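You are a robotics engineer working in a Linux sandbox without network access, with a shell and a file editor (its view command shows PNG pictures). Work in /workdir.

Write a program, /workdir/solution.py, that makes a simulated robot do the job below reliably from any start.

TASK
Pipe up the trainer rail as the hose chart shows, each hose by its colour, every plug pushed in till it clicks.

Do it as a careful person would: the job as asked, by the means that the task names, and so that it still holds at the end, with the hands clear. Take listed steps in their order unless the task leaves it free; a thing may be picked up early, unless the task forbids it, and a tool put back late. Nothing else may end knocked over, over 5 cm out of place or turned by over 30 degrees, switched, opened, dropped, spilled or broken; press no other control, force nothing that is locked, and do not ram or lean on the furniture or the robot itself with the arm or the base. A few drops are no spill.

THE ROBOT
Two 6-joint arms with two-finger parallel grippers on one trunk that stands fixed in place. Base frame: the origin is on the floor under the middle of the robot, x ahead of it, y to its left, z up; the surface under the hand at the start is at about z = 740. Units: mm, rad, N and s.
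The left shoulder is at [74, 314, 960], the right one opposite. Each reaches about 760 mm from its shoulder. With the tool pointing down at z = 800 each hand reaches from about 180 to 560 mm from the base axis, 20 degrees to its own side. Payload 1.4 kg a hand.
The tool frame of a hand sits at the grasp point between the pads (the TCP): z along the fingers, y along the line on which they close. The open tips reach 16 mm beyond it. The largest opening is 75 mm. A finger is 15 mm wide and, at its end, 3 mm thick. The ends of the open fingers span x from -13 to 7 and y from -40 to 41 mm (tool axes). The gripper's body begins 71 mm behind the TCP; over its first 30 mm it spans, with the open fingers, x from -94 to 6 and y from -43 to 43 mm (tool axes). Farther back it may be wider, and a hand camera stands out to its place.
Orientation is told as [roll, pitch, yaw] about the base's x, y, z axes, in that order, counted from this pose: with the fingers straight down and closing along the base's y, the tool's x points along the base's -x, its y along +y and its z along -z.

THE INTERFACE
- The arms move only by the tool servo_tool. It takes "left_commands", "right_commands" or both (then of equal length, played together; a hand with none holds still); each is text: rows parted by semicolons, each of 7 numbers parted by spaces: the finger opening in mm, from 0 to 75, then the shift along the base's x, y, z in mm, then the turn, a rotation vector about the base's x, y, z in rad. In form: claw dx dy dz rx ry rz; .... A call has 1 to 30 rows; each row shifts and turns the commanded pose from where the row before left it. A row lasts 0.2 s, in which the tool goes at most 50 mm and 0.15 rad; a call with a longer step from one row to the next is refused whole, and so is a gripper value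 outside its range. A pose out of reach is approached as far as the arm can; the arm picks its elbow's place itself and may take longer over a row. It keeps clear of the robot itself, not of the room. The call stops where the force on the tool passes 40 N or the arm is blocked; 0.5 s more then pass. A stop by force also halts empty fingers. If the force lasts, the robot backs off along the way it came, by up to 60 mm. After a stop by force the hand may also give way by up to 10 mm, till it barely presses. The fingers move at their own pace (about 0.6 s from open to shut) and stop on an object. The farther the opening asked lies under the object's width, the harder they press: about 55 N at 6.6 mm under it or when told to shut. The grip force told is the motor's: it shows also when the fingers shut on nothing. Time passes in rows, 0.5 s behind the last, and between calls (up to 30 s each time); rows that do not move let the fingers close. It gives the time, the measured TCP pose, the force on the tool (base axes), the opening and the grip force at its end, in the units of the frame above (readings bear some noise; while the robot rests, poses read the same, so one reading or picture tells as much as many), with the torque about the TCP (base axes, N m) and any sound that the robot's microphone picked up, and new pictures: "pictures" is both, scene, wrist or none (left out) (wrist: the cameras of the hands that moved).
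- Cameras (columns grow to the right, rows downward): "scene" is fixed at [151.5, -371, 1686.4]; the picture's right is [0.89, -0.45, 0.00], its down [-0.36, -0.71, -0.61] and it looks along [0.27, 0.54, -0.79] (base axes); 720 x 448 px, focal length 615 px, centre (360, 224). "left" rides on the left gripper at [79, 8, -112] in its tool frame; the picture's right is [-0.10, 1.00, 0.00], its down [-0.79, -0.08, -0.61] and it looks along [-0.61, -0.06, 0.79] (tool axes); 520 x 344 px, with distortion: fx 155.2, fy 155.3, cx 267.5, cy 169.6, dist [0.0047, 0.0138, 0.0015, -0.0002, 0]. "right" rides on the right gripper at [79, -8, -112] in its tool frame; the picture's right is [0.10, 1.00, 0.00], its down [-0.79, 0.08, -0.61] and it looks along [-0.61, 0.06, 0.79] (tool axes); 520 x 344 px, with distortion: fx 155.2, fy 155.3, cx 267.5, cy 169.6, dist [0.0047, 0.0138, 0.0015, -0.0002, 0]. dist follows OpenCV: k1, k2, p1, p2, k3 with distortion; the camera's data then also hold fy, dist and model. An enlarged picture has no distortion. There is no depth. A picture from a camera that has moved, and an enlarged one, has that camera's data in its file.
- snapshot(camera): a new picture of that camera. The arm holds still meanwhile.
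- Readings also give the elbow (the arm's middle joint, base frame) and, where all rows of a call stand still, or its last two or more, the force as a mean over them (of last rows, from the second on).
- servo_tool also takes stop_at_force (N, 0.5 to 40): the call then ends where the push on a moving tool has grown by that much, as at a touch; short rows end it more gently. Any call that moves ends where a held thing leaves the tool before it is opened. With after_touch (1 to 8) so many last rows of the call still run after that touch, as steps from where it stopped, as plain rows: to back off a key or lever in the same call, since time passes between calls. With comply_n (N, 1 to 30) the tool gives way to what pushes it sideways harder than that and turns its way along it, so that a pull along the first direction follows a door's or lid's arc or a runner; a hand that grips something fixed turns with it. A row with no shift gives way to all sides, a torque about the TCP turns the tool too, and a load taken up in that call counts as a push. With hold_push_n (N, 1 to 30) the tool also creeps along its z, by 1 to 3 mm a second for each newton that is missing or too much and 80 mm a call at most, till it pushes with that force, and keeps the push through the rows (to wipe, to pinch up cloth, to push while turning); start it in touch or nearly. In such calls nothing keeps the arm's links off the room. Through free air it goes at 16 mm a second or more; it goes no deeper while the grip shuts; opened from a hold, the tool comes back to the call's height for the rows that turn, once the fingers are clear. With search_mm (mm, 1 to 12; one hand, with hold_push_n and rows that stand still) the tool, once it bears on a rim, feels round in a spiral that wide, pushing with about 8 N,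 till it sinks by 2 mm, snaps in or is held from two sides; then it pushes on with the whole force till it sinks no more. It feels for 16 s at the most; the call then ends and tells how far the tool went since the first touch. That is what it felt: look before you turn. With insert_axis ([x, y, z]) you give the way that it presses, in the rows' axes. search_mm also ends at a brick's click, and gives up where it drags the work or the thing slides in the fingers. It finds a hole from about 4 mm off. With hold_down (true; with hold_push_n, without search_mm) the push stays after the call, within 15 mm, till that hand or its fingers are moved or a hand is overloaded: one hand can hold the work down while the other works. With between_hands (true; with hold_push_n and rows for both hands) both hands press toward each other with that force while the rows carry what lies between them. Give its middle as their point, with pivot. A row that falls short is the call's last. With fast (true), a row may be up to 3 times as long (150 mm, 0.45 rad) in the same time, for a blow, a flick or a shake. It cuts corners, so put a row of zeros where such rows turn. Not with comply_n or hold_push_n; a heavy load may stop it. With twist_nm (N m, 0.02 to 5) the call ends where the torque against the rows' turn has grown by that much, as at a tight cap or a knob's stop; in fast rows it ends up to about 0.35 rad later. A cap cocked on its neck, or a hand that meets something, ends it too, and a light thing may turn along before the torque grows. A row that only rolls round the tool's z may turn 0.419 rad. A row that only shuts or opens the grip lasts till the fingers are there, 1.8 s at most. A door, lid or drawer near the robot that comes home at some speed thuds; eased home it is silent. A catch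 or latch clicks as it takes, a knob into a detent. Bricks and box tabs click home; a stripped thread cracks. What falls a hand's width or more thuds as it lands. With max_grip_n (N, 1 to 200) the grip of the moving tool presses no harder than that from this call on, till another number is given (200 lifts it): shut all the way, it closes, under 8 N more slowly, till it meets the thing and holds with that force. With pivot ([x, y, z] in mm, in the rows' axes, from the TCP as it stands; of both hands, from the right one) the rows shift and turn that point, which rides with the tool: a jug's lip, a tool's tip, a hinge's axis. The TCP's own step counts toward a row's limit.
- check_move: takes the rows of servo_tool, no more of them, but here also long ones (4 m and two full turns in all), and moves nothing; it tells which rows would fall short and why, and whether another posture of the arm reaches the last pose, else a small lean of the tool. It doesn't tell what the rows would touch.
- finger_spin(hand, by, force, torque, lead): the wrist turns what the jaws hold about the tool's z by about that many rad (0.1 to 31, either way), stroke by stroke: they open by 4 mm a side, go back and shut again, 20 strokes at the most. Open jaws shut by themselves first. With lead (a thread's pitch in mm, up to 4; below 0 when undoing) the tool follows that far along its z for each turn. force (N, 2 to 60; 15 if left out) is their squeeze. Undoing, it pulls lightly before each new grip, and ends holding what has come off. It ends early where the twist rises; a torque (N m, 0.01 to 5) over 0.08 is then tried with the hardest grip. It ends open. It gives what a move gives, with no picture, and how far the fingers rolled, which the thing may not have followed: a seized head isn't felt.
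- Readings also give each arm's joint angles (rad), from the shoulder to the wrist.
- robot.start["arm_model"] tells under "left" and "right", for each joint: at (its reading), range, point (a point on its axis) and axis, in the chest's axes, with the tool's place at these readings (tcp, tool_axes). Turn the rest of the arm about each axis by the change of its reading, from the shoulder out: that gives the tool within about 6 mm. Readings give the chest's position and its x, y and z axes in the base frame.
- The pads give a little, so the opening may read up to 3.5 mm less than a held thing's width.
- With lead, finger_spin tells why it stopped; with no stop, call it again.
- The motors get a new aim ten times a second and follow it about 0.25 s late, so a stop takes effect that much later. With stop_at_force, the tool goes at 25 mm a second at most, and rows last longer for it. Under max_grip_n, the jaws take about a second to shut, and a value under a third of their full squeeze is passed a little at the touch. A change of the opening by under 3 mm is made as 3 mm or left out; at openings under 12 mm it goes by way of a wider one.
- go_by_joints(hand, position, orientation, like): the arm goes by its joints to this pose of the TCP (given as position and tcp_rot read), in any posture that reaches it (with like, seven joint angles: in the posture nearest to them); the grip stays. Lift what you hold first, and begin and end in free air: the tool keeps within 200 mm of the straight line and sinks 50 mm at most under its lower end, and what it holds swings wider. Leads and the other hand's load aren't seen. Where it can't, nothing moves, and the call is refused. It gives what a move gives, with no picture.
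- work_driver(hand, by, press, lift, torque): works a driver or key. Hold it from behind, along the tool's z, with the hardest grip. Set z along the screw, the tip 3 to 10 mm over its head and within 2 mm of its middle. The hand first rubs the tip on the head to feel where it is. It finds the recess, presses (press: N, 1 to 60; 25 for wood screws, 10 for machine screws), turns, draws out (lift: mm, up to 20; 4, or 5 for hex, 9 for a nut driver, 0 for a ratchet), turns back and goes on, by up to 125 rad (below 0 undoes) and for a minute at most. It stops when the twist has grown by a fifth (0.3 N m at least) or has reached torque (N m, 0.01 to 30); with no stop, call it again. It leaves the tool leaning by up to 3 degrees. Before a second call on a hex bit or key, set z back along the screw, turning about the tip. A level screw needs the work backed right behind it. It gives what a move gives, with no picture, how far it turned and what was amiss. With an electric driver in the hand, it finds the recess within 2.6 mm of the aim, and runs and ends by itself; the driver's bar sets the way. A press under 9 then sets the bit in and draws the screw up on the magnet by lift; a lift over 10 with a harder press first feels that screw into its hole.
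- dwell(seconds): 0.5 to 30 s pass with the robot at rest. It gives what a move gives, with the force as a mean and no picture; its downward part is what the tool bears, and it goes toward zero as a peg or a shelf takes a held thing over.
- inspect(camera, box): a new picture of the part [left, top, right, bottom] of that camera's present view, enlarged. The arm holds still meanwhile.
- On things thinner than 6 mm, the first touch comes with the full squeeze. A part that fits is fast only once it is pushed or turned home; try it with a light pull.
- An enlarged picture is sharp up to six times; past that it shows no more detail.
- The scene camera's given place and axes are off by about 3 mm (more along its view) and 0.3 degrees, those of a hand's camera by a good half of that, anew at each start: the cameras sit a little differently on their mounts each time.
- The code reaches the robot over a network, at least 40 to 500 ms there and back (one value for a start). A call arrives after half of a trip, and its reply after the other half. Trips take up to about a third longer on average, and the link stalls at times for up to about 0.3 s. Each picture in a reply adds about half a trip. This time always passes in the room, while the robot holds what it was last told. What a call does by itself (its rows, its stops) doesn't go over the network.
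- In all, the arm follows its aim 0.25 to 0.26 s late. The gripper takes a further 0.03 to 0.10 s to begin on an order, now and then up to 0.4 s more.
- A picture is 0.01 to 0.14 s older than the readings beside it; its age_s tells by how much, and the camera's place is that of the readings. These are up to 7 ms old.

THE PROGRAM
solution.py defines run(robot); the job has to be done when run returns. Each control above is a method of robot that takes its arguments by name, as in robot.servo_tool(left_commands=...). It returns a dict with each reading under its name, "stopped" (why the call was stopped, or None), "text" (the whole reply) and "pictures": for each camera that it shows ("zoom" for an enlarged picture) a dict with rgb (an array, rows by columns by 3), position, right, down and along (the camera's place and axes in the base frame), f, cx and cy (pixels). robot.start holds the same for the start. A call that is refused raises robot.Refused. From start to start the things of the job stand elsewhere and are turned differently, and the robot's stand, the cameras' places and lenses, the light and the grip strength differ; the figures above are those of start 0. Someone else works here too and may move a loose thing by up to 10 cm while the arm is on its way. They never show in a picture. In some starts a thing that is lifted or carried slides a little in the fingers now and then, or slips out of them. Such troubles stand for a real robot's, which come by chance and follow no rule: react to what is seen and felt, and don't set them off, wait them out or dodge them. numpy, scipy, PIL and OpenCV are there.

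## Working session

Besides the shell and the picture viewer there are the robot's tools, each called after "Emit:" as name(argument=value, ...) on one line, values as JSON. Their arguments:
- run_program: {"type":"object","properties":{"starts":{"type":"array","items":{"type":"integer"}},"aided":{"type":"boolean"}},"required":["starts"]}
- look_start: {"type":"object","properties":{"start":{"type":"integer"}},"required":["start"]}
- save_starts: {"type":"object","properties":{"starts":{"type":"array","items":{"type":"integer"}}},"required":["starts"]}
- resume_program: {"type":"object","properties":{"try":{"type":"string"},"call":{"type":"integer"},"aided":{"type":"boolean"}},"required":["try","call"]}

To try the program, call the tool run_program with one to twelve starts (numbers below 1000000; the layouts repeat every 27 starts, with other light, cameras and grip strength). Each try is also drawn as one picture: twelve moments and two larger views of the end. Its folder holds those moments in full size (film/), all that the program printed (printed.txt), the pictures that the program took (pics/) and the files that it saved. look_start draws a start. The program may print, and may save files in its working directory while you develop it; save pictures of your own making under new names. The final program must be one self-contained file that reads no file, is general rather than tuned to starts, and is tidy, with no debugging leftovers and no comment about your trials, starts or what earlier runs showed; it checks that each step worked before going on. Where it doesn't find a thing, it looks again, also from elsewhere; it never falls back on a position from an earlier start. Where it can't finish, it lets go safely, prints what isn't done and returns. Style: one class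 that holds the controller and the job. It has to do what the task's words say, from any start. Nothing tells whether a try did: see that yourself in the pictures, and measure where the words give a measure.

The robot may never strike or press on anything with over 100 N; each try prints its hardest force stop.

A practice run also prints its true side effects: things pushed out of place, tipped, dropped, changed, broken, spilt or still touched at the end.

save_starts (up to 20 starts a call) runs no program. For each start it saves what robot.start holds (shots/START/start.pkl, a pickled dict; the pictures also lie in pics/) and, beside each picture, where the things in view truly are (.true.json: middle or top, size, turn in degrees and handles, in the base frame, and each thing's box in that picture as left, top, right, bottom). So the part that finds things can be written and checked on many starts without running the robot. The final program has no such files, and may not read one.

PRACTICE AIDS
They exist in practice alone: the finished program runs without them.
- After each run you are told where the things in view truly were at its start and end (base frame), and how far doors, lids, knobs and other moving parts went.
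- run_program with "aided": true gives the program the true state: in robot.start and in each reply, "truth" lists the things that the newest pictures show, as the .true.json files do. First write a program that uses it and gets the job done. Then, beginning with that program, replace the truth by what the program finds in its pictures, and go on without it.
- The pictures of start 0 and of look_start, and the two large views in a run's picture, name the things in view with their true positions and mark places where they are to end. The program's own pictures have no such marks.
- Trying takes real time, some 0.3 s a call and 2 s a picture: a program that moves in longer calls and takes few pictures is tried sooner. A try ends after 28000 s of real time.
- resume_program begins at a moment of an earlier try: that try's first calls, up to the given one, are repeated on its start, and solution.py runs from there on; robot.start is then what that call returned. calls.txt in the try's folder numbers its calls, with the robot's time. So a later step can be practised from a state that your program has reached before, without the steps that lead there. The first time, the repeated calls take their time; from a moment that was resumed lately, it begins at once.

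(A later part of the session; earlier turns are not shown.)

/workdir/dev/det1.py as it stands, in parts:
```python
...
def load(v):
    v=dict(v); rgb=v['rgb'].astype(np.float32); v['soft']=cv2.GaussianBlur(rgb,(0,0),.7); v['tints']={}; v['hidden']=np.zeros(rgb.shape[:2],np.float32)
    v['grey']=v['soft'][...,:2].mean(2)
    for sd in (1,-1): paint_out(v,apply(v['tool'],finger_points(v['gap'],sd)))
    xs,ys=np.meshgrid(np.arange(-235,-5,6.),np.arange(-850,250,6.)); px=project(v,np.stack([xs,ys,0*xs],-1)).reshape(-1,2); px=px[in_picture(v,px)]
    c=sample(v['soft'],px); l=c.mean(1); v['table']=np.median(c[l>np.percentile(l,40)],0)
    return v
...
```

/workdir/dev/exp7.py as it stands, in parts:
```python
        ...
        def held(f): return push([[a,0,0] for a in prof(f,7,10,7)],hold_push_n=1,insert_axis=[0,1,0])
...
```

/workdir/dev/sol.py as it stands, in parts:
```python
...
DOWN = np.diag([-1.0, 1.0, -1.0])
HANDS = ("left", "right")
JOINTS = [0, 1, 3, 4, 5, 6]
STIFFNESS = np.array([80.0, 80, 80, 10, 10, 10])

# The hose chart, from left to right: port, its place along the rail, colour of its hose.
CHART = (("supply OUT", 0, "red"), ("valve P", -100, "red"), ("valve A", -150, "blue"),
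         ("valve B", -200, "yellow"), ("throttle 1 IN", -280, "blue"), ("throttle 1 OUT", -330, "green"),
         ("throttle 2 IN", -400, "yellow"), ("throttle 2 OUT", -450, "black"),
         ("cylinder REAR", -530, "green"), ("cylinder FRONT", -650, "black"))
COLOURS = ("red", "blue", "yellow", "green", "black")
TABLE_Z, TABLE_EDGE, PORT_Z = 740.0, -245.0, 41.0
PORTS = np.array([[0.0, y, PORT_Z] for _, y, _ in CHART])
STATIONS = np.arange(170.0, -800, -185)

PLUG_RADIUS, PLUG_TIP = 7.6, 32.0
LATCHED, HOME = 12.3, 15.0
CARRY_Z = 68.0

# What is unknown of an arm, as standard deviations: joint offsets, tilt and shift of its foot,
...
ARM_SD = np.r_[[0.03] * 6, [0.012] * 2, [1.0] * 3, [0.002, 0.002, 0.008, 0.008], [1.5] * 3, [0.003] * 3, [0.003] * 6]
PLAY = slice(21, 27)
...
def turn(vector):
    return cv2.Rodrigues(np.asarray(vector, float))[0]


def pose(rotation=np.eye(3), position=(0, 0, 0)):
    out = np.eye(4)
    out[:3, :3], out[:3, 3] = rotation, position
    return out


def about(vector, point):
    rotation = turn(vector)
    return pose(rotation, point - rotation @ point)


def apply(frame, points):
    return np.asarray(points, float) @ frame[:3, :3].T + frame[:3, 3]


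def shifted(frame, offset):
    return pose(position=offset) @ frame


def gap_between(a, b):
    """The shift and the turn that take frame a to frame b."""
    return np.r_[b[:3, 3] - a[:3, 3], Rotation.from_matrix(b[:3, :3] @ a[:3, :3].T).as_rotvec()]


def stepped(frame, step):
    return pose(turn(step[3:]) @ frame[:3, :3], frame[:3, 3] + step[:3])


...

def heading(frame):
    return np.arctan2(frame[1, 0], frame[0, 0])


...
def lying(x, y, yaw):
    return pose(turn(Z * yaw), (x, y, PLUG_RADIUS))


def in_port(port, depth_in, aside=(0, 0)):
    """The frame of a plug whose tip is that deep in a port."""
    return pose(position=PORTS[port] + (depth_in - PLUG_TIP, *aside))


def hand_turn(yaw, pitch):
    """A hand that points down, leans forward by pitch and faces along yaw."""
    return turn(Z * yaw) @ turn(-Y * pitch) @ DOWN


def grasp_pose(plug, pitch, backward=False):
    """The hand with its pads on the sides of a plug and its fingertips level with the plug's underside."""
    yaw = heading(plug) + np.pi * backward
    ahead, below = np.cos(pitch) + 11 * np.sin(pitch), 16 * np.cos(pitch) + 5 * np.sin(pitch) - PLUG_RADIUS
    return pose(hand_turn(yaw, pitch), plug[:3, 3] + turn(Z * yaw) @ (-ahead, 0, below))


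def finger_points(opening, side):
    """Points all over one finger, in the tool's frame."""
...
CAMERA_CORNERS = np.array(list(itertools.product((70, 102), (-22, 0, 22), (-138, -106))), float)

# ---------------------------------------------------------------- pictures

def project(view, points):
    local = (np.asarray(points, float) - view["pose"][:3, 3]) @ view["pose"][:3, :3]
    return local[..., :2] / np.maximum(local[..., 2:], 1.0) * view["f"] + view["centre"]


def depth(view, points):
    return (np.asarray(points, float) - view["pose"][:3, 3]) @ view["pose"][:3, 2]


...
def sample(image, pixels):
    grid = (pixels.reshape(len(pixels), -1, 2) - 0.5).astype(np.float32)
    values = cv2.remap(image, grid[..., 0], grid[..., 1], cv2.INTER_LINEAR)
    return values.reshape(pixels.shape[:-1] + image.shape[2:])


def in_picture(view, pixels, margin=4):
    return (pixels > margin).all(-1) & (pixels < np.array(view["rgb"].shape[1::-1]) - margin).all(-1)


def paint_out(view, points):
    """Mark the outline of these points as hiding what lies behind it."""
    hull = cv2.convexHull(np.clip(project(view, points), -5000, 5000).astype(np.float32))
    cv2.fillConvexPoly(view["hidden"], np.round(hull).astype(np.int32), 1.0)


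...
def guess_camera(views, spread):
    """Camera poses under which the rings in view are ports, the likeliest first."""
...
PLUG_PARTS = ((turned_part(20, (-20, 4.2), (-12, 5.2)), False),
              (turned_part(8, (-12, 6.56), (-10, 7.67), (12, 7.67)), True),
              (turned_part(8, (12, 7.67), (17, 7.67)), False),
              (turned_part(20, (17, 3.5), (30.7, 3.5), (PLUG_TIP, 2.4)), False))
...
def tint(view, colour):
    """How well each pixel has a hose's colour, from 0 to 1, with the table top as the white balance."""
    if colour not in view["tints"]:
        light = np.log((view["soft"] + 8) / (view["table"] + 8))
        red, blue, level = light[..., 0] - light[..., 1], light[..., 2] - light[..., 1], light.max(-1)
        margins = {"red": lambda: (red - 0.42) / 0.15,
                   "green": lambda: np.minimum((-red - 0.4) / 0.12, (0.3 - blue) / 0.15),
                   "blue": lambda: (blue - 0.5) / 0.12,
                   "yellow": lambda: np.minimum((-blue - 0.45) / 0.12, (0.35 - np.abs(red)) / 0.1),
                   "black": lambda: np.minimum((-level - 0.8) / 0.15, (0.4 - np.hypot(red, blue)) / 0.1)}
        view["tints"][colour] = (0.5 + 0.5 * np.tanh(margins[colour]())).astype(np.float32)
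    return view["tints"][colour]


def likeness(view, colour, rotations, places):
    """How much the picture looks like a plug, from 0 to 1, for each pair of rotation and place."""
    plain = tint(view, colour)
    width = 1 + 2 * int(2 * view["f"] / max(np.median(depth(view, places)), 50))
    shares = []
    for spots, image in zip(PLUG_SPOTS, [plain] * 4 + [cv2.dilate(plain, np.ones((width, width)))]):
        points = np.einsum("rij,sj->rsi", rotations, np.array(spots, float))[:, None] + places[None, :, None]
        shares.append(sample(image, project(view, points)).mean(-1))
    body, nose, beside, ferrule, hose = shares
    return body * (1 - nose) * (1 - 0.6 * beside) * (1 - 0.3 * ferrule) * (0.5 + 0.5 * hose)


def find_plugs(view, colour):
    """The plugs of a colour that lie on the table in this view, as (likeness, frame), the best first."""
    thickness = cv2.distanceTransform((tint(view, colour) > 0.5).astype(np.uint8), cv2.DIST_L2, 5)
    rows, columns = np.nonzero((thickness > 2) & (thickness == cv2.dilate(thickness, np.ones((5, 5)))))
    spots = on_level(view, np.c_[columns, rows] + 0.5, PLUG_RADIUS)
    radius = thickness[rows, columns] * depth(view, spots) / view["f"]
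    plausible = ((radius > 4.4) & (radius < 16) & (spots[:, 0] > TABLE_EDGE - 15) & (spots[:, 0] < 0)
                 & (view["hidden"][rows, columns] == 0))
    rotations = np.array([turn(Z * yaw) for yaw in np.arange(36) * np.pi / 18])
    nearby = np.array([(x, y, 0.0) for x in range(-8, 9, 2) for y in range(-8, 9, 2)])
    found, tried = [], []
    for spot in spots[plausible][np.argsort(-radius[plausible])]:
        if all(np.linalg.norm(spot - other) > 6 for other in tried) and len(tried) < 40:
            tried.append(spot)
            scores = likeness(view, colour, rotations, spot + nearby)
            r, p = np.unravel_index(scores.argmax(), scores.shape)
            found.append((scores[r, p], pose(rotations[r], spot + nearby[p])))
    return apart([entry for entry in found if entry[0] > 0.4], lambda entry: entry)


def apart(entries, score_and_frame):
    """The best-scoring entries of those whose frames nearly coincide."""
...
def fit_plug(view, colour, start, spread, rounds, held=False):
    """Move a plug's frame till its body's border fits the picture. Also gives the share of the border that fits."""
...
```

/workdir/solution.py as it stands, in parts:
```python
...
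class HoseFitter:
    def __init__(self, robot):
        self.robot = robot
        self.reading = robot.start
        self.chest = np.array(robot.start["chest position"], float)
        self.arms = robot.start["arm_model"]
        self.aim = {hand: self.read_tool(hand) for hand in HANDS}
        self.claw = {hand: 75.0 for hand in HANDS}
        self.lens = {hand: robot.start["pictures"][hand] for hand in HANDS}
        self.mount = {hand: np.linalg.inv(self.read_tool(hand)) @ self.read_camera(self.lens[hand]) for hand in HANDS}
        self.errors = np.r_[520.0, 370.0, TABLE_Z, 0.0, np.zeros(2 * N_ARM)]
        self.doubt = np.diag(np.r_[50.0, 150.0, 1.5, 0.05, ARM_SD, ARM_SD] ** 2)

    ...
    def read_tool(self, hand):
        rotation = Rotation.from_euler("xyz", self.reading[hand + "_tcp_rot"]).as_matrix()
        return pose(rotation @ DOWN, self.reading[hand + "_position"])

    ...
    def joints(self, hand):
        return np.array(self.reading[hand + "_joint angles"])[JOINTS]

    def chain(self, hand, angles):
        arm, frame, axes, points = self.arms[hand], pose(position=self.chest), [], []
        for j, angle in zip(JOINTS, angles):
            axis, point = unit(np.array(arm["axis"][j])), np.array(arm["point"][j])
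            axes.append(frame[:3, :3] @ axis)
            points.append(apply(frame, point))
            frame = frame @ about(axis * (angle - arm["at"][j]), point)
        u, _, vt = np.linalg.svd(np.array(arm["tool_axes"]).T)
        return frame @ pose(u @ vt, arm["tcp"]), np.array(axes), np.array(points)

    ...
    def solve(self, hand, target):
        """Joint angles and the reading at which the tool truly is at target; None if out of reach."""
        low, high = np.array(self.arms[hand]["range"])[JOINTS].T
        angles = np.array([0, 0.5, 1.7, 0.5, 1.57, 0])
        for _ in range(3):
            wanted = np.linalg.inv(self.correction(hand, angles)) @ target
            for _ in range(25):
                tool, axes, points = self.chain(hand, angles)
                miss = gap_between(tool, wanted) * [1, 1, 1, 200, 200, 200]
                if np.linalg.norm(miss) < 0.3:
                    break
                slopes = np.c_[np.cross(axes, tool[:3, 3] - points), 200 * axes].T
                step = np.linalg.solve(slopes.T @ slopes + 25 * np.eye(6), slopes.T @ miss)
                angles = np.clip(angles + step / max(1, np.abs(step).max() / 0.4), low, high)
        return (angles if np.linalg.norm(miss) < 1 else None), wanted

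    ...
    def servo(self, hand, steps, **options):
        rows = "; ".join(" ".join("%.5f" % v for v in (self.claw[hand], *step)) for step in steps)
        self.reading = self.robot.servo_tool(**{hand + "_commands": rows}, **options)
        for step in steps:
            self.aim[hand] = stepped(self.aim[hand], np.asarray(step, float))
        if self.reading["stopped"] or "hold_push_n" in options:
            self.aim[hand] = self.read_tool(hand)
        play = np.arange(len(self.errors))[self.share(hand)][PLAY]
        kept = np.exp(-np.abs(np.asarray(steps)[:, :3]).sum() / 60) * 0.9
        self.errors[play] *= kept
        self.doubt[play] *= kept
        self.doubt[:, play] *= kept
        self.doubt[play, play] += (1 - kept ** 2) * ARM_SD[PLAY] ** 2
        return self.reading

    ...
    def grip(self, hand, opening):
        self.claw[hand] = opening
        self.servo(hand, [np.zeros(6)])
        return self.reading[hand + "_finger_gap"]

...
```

View /workdir/dev/m.png

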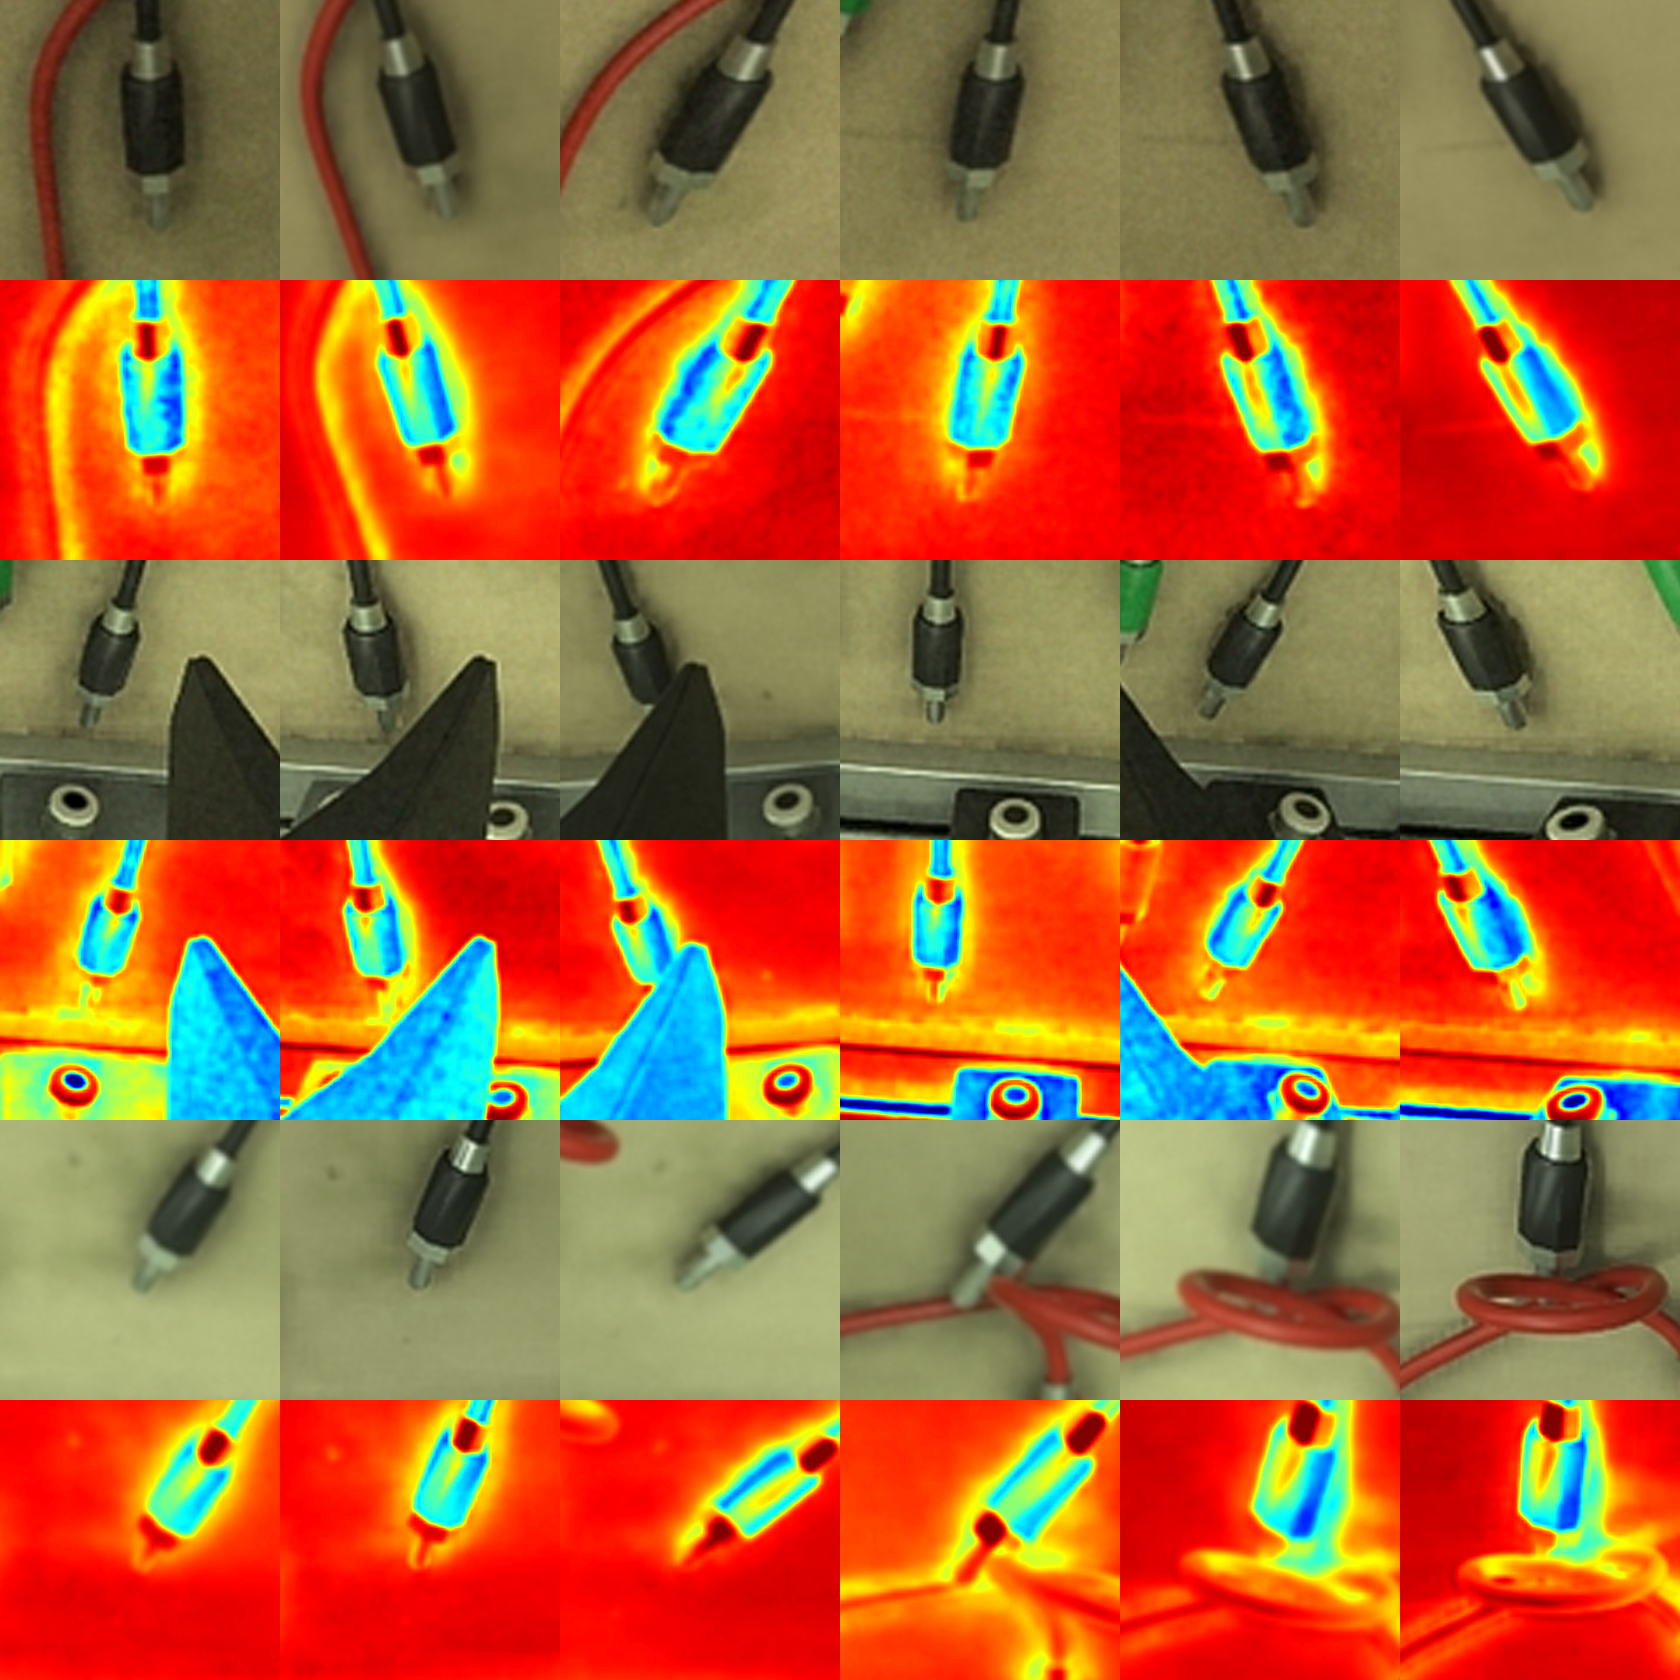

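```bash
cd /workdir/dev; cat > blk2.py <<'E'
from det1 import *
rows=[]
J=lambda a,lo,hi,M:cv2.applyColorMap(cv2.warpAffine(np.clip((a-lo)/(hi-lo)*255,0,255).astype(np.uint8),M,(200,200)),cv2.COLORMAP_JET)[...,::-1]
for run in sys.argv[1:]:
    D=pickle.load(open('../runs/%s/views.pkl'%run,'rb'))
    V=[load(v) for v in D['views'] if v.get('tag')=='survey']
    truth=[v for v in D['views'] if 'truth' in v][0]['truth']
    row=[]
    for t in truth:
        if t[0]!='black': continue
        for v in sorted(V,key=lambda v:abs(v['pose'][1,3]-t[1][1]))[:3]:
            c=project(v,t[1]); M=np.array([[2.5,0,100-2.5*c[0]],[0,2.5,100-2.5*c[1]]])
            light=np.log((v['soft']+8)/(v['table']+8)); lev=light[...,:2].mean(-1); blue=light[...,2]-lev
            a=cv2.warpAffine(v['rgb'],M,(200,200),flags=cv2.INTER_CUBIC)
            row.append(np.vstack([a,np.hstack([J(blue,-.2,.5,M)]),J(lev,-1.6,0,M)]))
    rows.append(np.hstack(row))
cv2.imwrite('m.png',np.vstack(rows)[...,::-1])
E
python3 blk2.py 020_start0 020_start17
```

```text
(no output)
```

View /workdir/dev/m.png

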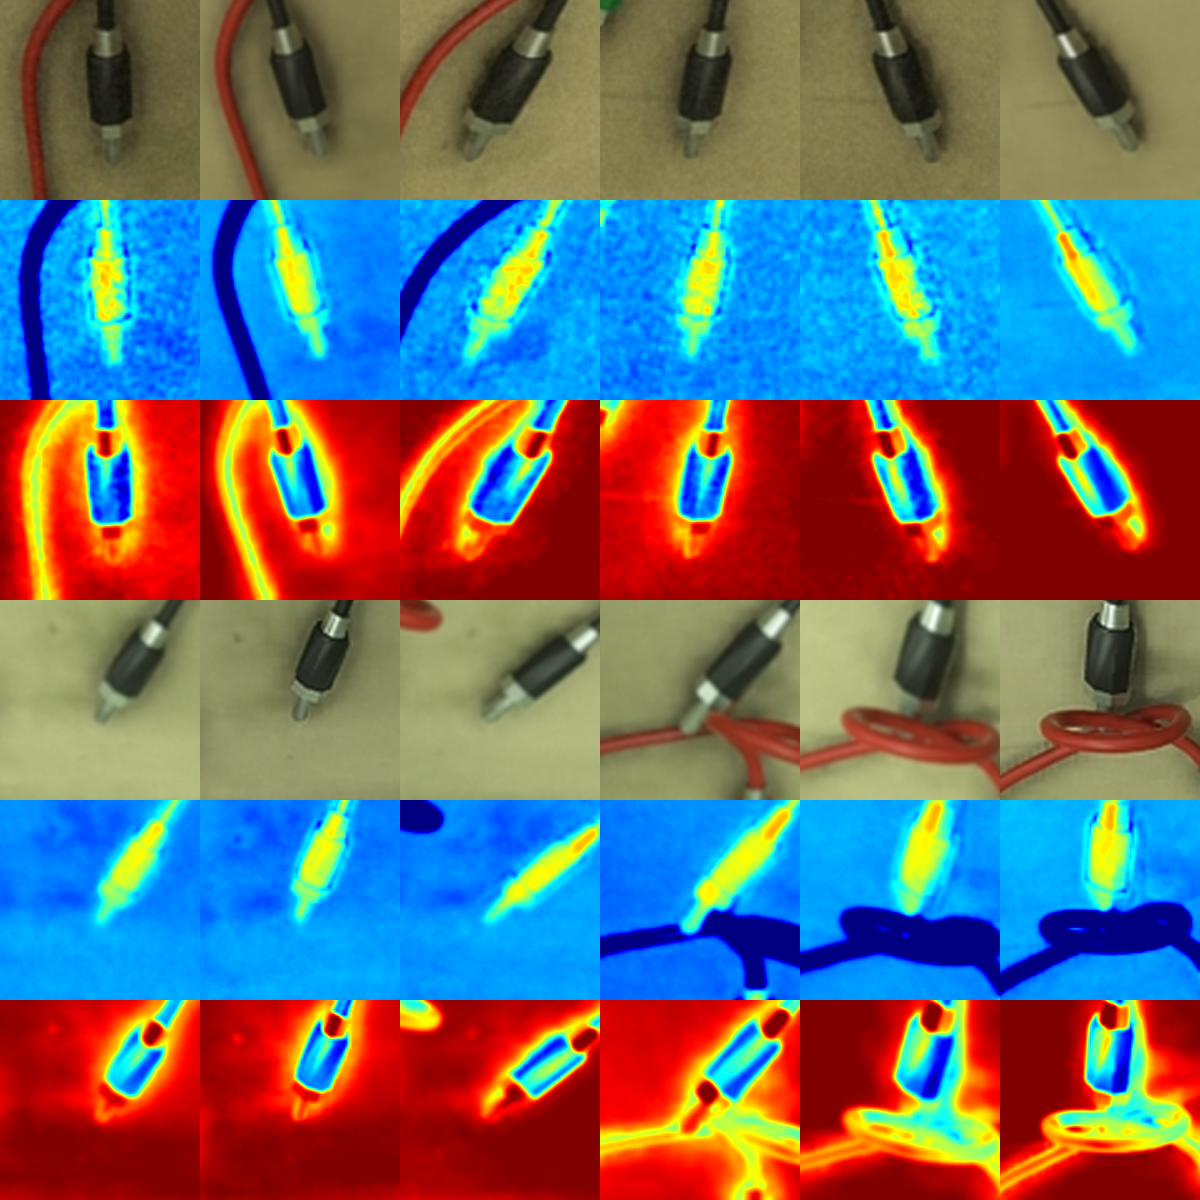

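```bash
cd /workdir/dev; df -h /workdir | tail -1; du -sh ../runs; cp sol.py sol_head_old.py; python3 - <<'E'
s=open('sol.py').read()
def rep(a,b):
    global s
    assert s.count(a)==1,a
    s=s.replace(a,b)
rep('''STIFFNESS = np.array([80.0, 80, 80, 10, 10, 10])
''','''STIFFNESS = np.array([80.0, 80, 80, 10, 10, 10])
JOINT_MARGIN = np.array([0.1, 0.1, 0.4, 0.08, 0.35, 0.08])
''')
rep('''TABLE_Z, TABLE_EDGE, PORT_Z = 740.0, -245.0, 41.0
PORTS = np.array([[0.0, y, PORT_Z] for _, y, _ in CHART])
STATIONS = np.arange(170.0, -800, -185)

PLUG_RADIUS, PLUG_TIP = 7.6, 32.0
LATCHED, HOME = 12.3, 15.0
CARRY_Z = 68.0
''','''TABLE_Z, PORT_Z = 740.0, 41.0
PORTS = np.array([[0.0, y, PORT_Z] for _, y, _ in CHART])

# The part of the table on which hoses may lie, mapped by the millimetre, and the places from which it is seen.
MAP_X, MAP_Y = np.mgrid[45:-260:-1.0, 250:-885:-1.0]
STATIONS = np.arange(140.0, -800, -150)
VIEWPOINTS = ((-185, 0, 165, 0.15), (-160, 45, 150, 0.1), (-200, -45, 130, 0.2))

PLUG_RADIUS, PLUG_TIP = 7.6, 32.0
LATCHED, HOME = 12.3, 15.0
HOSE_SPAN = 270.0
CARRY_Z, SAFE_Z, HOVER = 68.0, 115.0, 45.0
OPEN, AJAR, SHUT = 75.0, 27.0, 0.0
''')
rep('''def grasp_pose(plug, pitch, backward=False):
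    """The hand with its pads on the sides of a plug and its fingertips level with the plug's underside."""
    yaw = heading(plug) + np.pi * backward
    ahead, below = np.cos(pitch) + 11 * np.sin(pitch), 16 * np.cos(pitch) + 5 * np.sin(pitch) - PLUG_RADIUS
    return pose(hand_turn(yaw, pitch), plug[:3, 3] + turn(Z * yaw) @ (-ahead, 0, below))
''','''def grasp_pose(plug, pitch, along=0.0, backward=False):
    """The hand with its pads on the sides of a plug and its fingertips level with the plug's underside."""
    yaw = heading(plug) + np.pi * backward
    ahead, below = np.cos(pitch) + 11 * np.sin(pitch), 16 * np.cos(pitch) + 5 * np.sin(pitch) - PLUG_RADIUS
    return pose(hand_turn(yaw, pitch), apply(plug, X * along) + turn(Z * yaw) @ (-ahead, 0, below))


def carry_path(start, end, draw_back=0.0):
    """A plug's way: low out from under what covers it and away from the rail, then up, across and down."""
    free = shifted(start, 6 * Z - draw_back * start[:3, 0])
    free = shifted(free, X * min(0, -65 - free[0, 3]))
    over = shifted(end, X * min(0, -70 - end[0, 3]))
    return [free] + [shifted(frame, Z * (CARRY_Z - frame[2, 3])) for frame in (free, over)] + [end]


def on_table(points):
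    """Whether these points lie over the mapped table and not over the rail."""
    x, y = points[..., 0], points[..., 1]
    return ((x > MAP_X.min()) & (x < np.where((y > 75) | (y < -745), MAP_X.max(), -5))
            & (y > MAP_Y.min()) & (y < MAP_Y.max()))


def map_cells(points):
    cells = np.round([MAP_X[0, 0], MAP_Y[0, 0]] - points[..., :2]).astype(int)
    return np.clip(cells, 0, np.array(MAP_X.shape) - 1)


def shadow_of(port, place):
    """How much a plug in this port and its hose would be in the way of a plug lying at this place."""
    aside = abs(place[1] - PORTS[port, 1])
    return float(np.interp(place[0], (-135, -70), (0, 1)) * np.interp(aside, (24, 36), (1, 0)))
''')
rep('''        red, blue, level = light[..., 0] - light[..., 1], light[..., 2] - light[..., 1], light.max(-1)
''','''        red, blue = light[..., 0] - light[..., 1], light[..., 2] - light[..., 1]
        dark = 1.5 * np.clip(blue, 0, 0.3) - light[..., :2].max(-1)
''')
rep('''np.minimum((-level - 0.8) / 0.15, (0.4 - np.hypot(red, blue)) / 0.1)}''','''np.minimum((dark - 0.86) / 0.13, (0.42 - np.hypot(red, blue)) / 0.08)}''')
rep('''    plausible = ((radius > 4.4) & (radius < 16) & (spots[:, 0] > TABLE_EDGE - 15) & (spots[:, 0] < 0)
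                 & (view["hidden"][rows, columns] == 0))
''','''    plausible = (radius > 4.4) & (radius < 16) & on_table(spots) & (view["hidden"][rows, columns] == 0)
''')
open('sol.py','w').write(s)
E
python3 det1.py 020_start0 020_start3 020_start15 020_start17 | tr '|' '\n' | grep -E "bla|020"  | paste -sd'|' | fold -w 200
```

```text
/dev/vda        252G  2.2G   80G   3% /
500M	../runs
020_start0| bla 0.58 0.26 dy-151 e-131,292 a-96| bla 0.61 0.35 dy-239 e-8,15 a100| bla 0.99 0.97 dy-44 e-1,1 a-1 | bla 0.96 0.67 dy-158 e-2,1 a-1 | bla 0.55 0.27 dy-130 e-149,35 a120 | bla 0.43 0.10 d
y-155 e-153,9 a160| bla 0.99 0.97 dy3 e0,4 a-0 | bla 0.98 0.78 dy-110 e-1,4 a-0 | bla 0.48 0.06 dy-107 e-126,14 a106 | bla 0.45 0.05 dy-14 e-121,-14 a172| bla 0.99 0.94 dy82 e-1,1 a1 | bla 0.99 0.85 d
y198 e-0,2 a-1 | bla 0.68 0.07 dy163 e-128,-39 a-146 | bla 0.50 0.10 dy91 e-138,11 a156 | bla 0.47 0.03 dy105 e-145,26 a122 | bla 0.47 0.27 dy146 e-130,-60 a-96|020_start3| bla 0.46 0.18 dy-151 e-102,
261 a-76| bla 0.95 0.47 dy-205 e-9,11 a-13 | bla 0.54 0.22 dy-192 e-49,30 a166 | bla 0.51 0.07 dy-191 e-63,25 a-158 | bla 0.40 0.27 dy-154 e-101,57 a-75| bla 1.00 0.82 dy-11 e-9,9 a1 | bla 0.88 0.73 d
y-120 e-5,7 a-1 | bla 0.52 0.29 dy-98 e-72,34 a177 | bla 0.48 0.22 dy10 e-99,27 a-177| bla 1.00 0.81 dy6 e-9,10 a1 | bla 0.97 0.66 dy-107 e-5,8 a-0 | bla 0.51 0.31 dy28 e-98,37 a-174 | bla 0.45 0.24 d
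y-90 e-55,28 a177 | bla 0.41 0.07 dy2 e-104,3 a-120| bla 0.99 1.00 dy89 e-5,8 a-1 | bla 0.99 0.99 dy200 e-8,8 a-4 | bla 0.56 0.30 dy98 e-71,16 a-175 | bla 0.46 0.05 dy82 e-75,-5 a-120 | bla 0.43 0.26 
dy56 e-68,-34 a-75| bla 0.47 0.11 dy89 e-76,-197 a-99|020_start15| bla 0.62 0.41 dy-324 e-25,-8 a-174 | bla 0.42 0.32 dy-160 e-238,154 a-89| bla 0.81 0.86 dy-247 e-13,-14 a0 | bla 0.66 0.55 dy-129 e-2
4,-13 a-177| bla 0.92 0.86 dy-110 e-11,-12 a-0 | bla 0.85 0.72 dy-225 e-14,-10 a-0 | bla 0.46 0.19 dy-162 e-166,62 a110| bla 0.96 0.99 dy-35 e-14,-14 a-1 | bla 0.93 0.94 dy79 e-12,-14 a0 | bla 0.49 0.
12 dy148 e-242,59 a112 | bla 0.43 0.15 dy92 e-241,-8 a-108 | bla 0.42 0.26 dy72 e-237,-30 a-89| bla 0.96 0.86 dy163 e-15,-13 a-1 | bla 0.77 0.64 dy278 e-14,-17 a-3 | bla 0.55 0.29 dy150 e-236,-24 a92 
| bla 0.45 0.17 dy130 e-241,-54 a-110|020_start17| bla 0.98 0.74 dy-214 e-14,11 a0 | bla 0.40 0.29 dy-159 e-180,65 a-64| bla 1.00 0.95 dy-14 e-13,9 a0 | bla 0.93 0.88 dy-117 e-11,8 a-1 | bla 0.56 0.06
 dy-14 e-128,113 a-112 | bla 0.55 0.08 dy3 e-169,33 a116 | bla 0.46 0.04 dy-45 e-127,89 a166| bla 1.00 0.90 dy2 e-13,12 a1 | bla 0.88 0.65 dy-103 e-11,10 a0 | bla 0.56 0.07 dy-0 e-126,111 a-103 | bla 
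0.51 0.15 dy-36 e-121,86 a149 | bla 0.41 0.19 dy148 e-184,169 a132| bla 0.98 0.95 dy94 e-10,10 a1 | bla 0.96 0.92 dy198 e-12,11 a3 | bla 0.51 0.22 dy155 e-125,79 a137 | bla 0.42 0.03 dy121 e-130,35 a-
116| bla 0.45 0.26 dy155 e-128,-124 a116 | bla 0.41 0.25 dy109 e-128,-180 a-64
```

```bash
cd /workdir/dev; cat >> sol.py <<'E'


def refit_plug(view, colour, frame, spread, starts, held=False):
    """The best fit near a frame, tried from several starts; spread and starts are in that frame's axes."""
    local = dict(view, pose=np.linalg.inv(frame) @ view["pose"])
    fits = [fit_plug(local, colour, start, spread, (2, 1, 0.5, 0.4), held) for start in starts]
    plug, share = max(fits, key=lambda fit: fit[1])
    return frame @ plug, share


def lying_plugs(view, colour):
    """The plugs of a colour on the table in this view, fitted, as dicts with a score from 0 to 1."""
    plugs = []
    for alike, frame in find_plugs(view, colour)[:6]:
        frame, share = refit_plug(view, colour, frame, (3, 3, 1.5, 0.05, 0.08, 0.2), [np.eye(4)])
        if alike * share > 0.27:
            plugs.append(dict(colour=colour, frame=frame, score=alike * share))
    return plugs


class HoseFitter:
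    """The controller of the two arms, and the job. One hand works at a time while the other is parked."""

    def __init__(self, robot):
        self.robot, self.reading, self.sounds = robot, robot.start, ""
        self.chest = np.array(robot.start["chest position"], float)
        self.arms = robot.start["arm_model"]
        self.lens = {hand: robot.start["pictures"][hand] for hand in HANDS}
        self.mount = {hand: np.linalg.inv(self.read_tool(hand)) @ self.read_camera(self.lens[hand]) for hand in HANDS}
        self.aim = {hand: self.read_tool(hand) for hand in HANDS}
        self.hand, self.claw, self.trim = HANDS[0], OPEN, np.zeros(3)
        self.table_colour = {hand: np.array([150.0, 145, 100]) for hand in HANDS}

        # The rail's place and turn in the base frame and both arms' errors, with their covariance.
        self.errors = np.r_[520.0, 370.0, TABLE_Z, 0.0, np.zeros(2 * len(ARM_SD))]
        self.doubt = np.diag(np.r_[50.0, 150.0, 1.5, 0.05, ARM_SD, ARM_SD] ** 2)

        self.held = None
        self.filled = set()
        self.sightings = {}
        self.litter = np.full(MAP_X.shape, -1)
        self.setbacks = []

    # ------------------------------------------------------------ where the hands are

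    def read_tool(self, hand):
        rotation = Rotation.from_euler("xyz", self.reading[hand + "_tcp_rot"]).as_matrix()
        return pose(rotation @ DOWN, self.reading[hand + "_position"])

    @staticmethod
    def read_camera(picture):
        return pose(squared_up([picture["right"], picture["down"], picture["along"]]), picture["position"])

    def joints(self):
        return np.array(self.reading[self.hand + "_joint angles"])[JOINTS]

    def chain(self, hand, angles):
        """The tool's pose at these joint angles, and each joint's axis and a point on it."""
        arm, frame, axes, points = self.arms[hand], pose(position=self.chest), [], []
        for j, angle in zip(JOINTS, angles):
            axis, point = np.array(arm["axis"][j]), np.array(arm["point"][j])
            axes.append(frame[:3, :3] @ axis)
            points.append(apply(frame, point))
            frame = frame @ about(axis * (angle - arm["at"][j]), point)
        return frame @ pose(squared_up(arm["tool_axes"]), arm["tcp"]), np.array(axes), np.array(points)

    @staticmethod
    def share(hand):
        """Which of the errors belong to this arm."""
        return 4 + len(ARM_SD) * HANDS.index(hand) + np.arange(len(ARM_SD))

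    def rail(self, errors=None):
        errors = self.errors if errors is None else errors
        return pose(turn(Z * errors[3]), errors[:3])

    def correction(self, hand, angles, errors=None):
        """The transform from a pose as the arm reads it to the true pose in the rail's frame."""
        own = (self.errors if errors is None else errors)[self.share(hand)]
        tool, axes, points = self.chain(hand, angles)
        masses = (((points[1] + points[2]) / 2, 2, 1.2), ((points[2] + points[3]) / 2, 3, 1.0),
                  (points[4], 4, 0.4), (points[5] + 40 * tool[:3, 2], 6, 0.8))
        load = np.zeros(6)
        for centre, count, mass in masses:
            lever = centre - points[:count]
            load[:count] += 0.00981 * mass * (lever[:, 0] * axes[:count, 1] - lever[:, 1] * axes[:count, 0])
        bent = self.chain(hand, angles + own[:6] + own[PLAY] + load * np.r_[0, own[11:15], 0])[0]
        foot = shifted(about(np.r_[own[6:8], 0], points[0]), own[8:11])
        return np.linalg.inv(self.rail(errors)) @ foot @ bent @ np.linalg.inv(tool)

    def tool(self):
        return self.correction(self.hand, self.joints()) @ self.read_tool(self.hand)

    def camera(self, read, errors=None):
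        own = (self.errors if errors is None else errors)[self.share(self.hand)]
        return self.correction(self.hand, self.joints(), errors) @ read @ pose(turn(own[18:21]), own[15:18])

    def solve(self, hand, target):
        """The joint angles and the reading at which the tool truly is at target, and whether it gets there."""
        low, high = np.array(self.arms[hand]["range"])[JOINTS].T
        angles = np.array([0, 0.5, 1.7, 0.5, 1.57, 0])
        for _ in range(3):
            wanted = np.linalg.inv(self.correction(hand, angles)) @ target
            for _ in range(15):
                tool, axes, points = self.chain(hand, angles)
                miss = gap_between(tool, wanted) * [1, 1, 1, 200, 200, 200]
                if np.linalg.norm(miss) < 0.3:
                    break
                slopes = np.c_[np.cross(axes, tool[:3, 3] - points), 200 * axes].T
                step = np.linalg.solve(slopes.T @ slopes + 25 * np.eye(6), slopes.T @ miss)
                angles = np.clip(angles + step / max(1, np.abs(step).max() / 0.4),
                                 low + JOINT_MARGIN, high - JOINT_MARGIN)
        return angles, wanted, np.linalg.norm(miss) < 1

    def is_clear(self, tool):
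        """Whether a hand at this pose keeps off the rail, the plugs in it, the table and the trunk."""
        camera = apply(tool, CAMERA_CORNERS)
        points = np.vstack([camera] + [apply(tool, finger_points(AJAR, side)) for side in (1, -1)])
        x, y, z = points.T
        hits = (x > 3) & (z < 18) & (y < 74) & (y > -744)
        hits |= (x > 10) & (z < 79) & (y < 40) & (y > -700)
        for port, place in enumerate(PORTS):
            hits |= (x > (-42 if port in self.filled else -3)) & (np.hypot(y - place[1], z - PORT_Z) < 11.5)
        from_trunk = np.linalg.norm(apply(self.rail(), camera)[:, :2], axis=1)
        return not hits.any() and camera[:, 2].min() > 15 and from_trunk.min() > TRUNK_RADIUS

    def can_take(self, hand, *tools):
        return all(map(self.is_clear, tools)) and all(self.solve(hand, tool)[2] for tool in tools)

    # ------------------------------------------------------------ motion

    def servo(self, steps):
        """Play these rows; False if the arm was stopped or fell short."""
        hand = self.hand
        rows = "; ".join(" ".join("%.5f" % value for value in (self.claw, *step)) for step in steps)
        self.reading = self.robot.servo_tool(**{hand + "_commands": rows})
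        self.sounds += str(self.reading.get("heard", ""))
        arrived = not self.reading["stopped"] and "out of reach" not in self.reading["text"]
        for step in steps:
            self.aim[hand] = stepped(self.aim[hand], step)
        if not arrived:
            self.aim[hand] = self.read_tool(hand)
        play = self.share(hand)[PLAY]
        kept = 0.9 * np.exp(-np.abs(np.array(steps)[:, :3]).sum() / 60)
        self.errors[play] *= kept
        self.doubt[play] *= kept
        self.doubt[:, play] *= kept
        self.doubt[play, play] += (1 - kept ** 2) * ARM_SD[PLAY] ** 2
        return arrived

    def rows_through(self, aims, pace):
        """Rows of at most pace mm through these commanded poses."""
        steps = []
        for here, there in zip(aims, aims[1:]):
            whole = gap_between(here, there)
            count = 1 + int(max(np.linalg.norm(whole[:3]) / pace, np.linalg.norm(whole[3:]) / min(0.14, pace / 200)))
            steps += [whole / count] * count
        return steps

    def aim_for(self, target):
        return shifted(self.solve(self.hand, target)[1], self.trim)

    def move(self, *targets, pace=40.0):
        steps = self.rows_through([self.aim[self.hand], *map(self.aim_for, targets)], pace)
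        steps[-1:] = [0.7 * steps[-1], 0.3 * steps[-1]]
        return all(self.servo(steps[first:first + 30]) for first in range(0, len(steps), 30))

    def settle(self, target, within):
        """Trim the commands by what the resting hand still lacks of its target."""
        for _ in range(2):
            miss = target[:3, 3] - self.tool()[:3, 3]
            if np.linalg.norm(miss) < within:
                break
            self.trim = np.clip(self.trim + 0.7 * miss, -12, 12)
            self.move(target)

    def travel(self, target):
        """Take the empty hand to a target, high over the hoses unless it is near."""
        here, self.trim = self.tool(), np.zeros(3)
        if np.linalg.norm(gap_between(here, target)[:3]) < 25:
            return self.move(target)
        high = [shifted(frame, Z * (SAFE_Z - frame[2, 3])) for frame in (here, target) if frame[2, 3] < SAFE_Z - 5]
        return self.move(*high, target)

    def grip(self, opening):
        self.claw = opening
        self.servo([np.zeros(6)])
        return self.reading[self.hand + "_finger_gap"]

    def in_base(self, x, y, z, yaw, pitch):
        """A pose given in the base frame for the left hand, mirrored for the right one."""
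        side = 1 if self.hand == "left" else -1
        return np.linalg.inv(self.rail()) @ pose(hand_turn(yaw * side, pitch), (x, y * side, z))

    def park(self):
        self.claw = OPEN
        self.travel(self.in_base(300, 470, 960, 0.3, 0.3))

    def use(self, hand):
        if hand != self.hand:
            self.park()
            self.hand = hand

    # ------------------------------------------------------------ seeing

    def look(self, point, width):
        """An enlarged picture of the hand's camera round a point, with the camera's true pose."""
        lens = self.lens[self.hand]
        size = np.array(lens["rgb"].shape[1::-1])
        wide = dict(pose=self.camera(self.read_tool(self.hand) @ self.mount[self.hand]), f=lens["f"],
                    centre=np.array([lens["cx"], lens["cy"]]))
        half = size * width / size[0] / 2
        middle = np.clip(project(wide, point), half, size - half)
        reply = self.robot.inspect(camera=self.hand, box=[int(round(v)) for v in (*(middle - half), *(middle + half))])
        self.sounds += str(reply.get("heard", ""))
        picture = reply["pictures"]["zoom"]
        rgb, read = np.asarray(picture["rgb"], np.float32), self.read_camera(picture)
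        soft = cv2.GaussianBlur(rgb, (0, 0), 0.7)
        view = dict(rgb=rgb, soft=soft, grey=soft[..., :2].mean(2), read=read, pose=self.camera(read), f=picture["f"],
                    centre=np.array([picture["cx"], picture["cy"]]), hidden=np.zeros(rgb.shape[:2], np.float32), tints={})
        tool = self.tool()
        for side in (1, -1):
            paint_out(view, apply(tool, finger_points(self.reading[self.hand + "_finger_gap"], side)))
        for plug in [in_port(port, HOME) for port in self.filled] + ([tool @ self.held["frame"]] if self.held else []):
            if depth(view, plug[:3, 3]) > 60:
                for corners, _ in PLUG_PARTS:
                    paint_out(view, apply(plug, corners * [1, 1.2, 1.2]))
        bare = table_colour(view)
        if bare is not None:
            self.table_colour[self.hand] = bare
        view["table"] = self.table_colour[self.hand]
        return view

    def camera_slopes(self, read):
        """How the camera's true pose changes with each of the errors."""
        here, slopes = self.camera(read), np.zeros((6, len(self.errors)))
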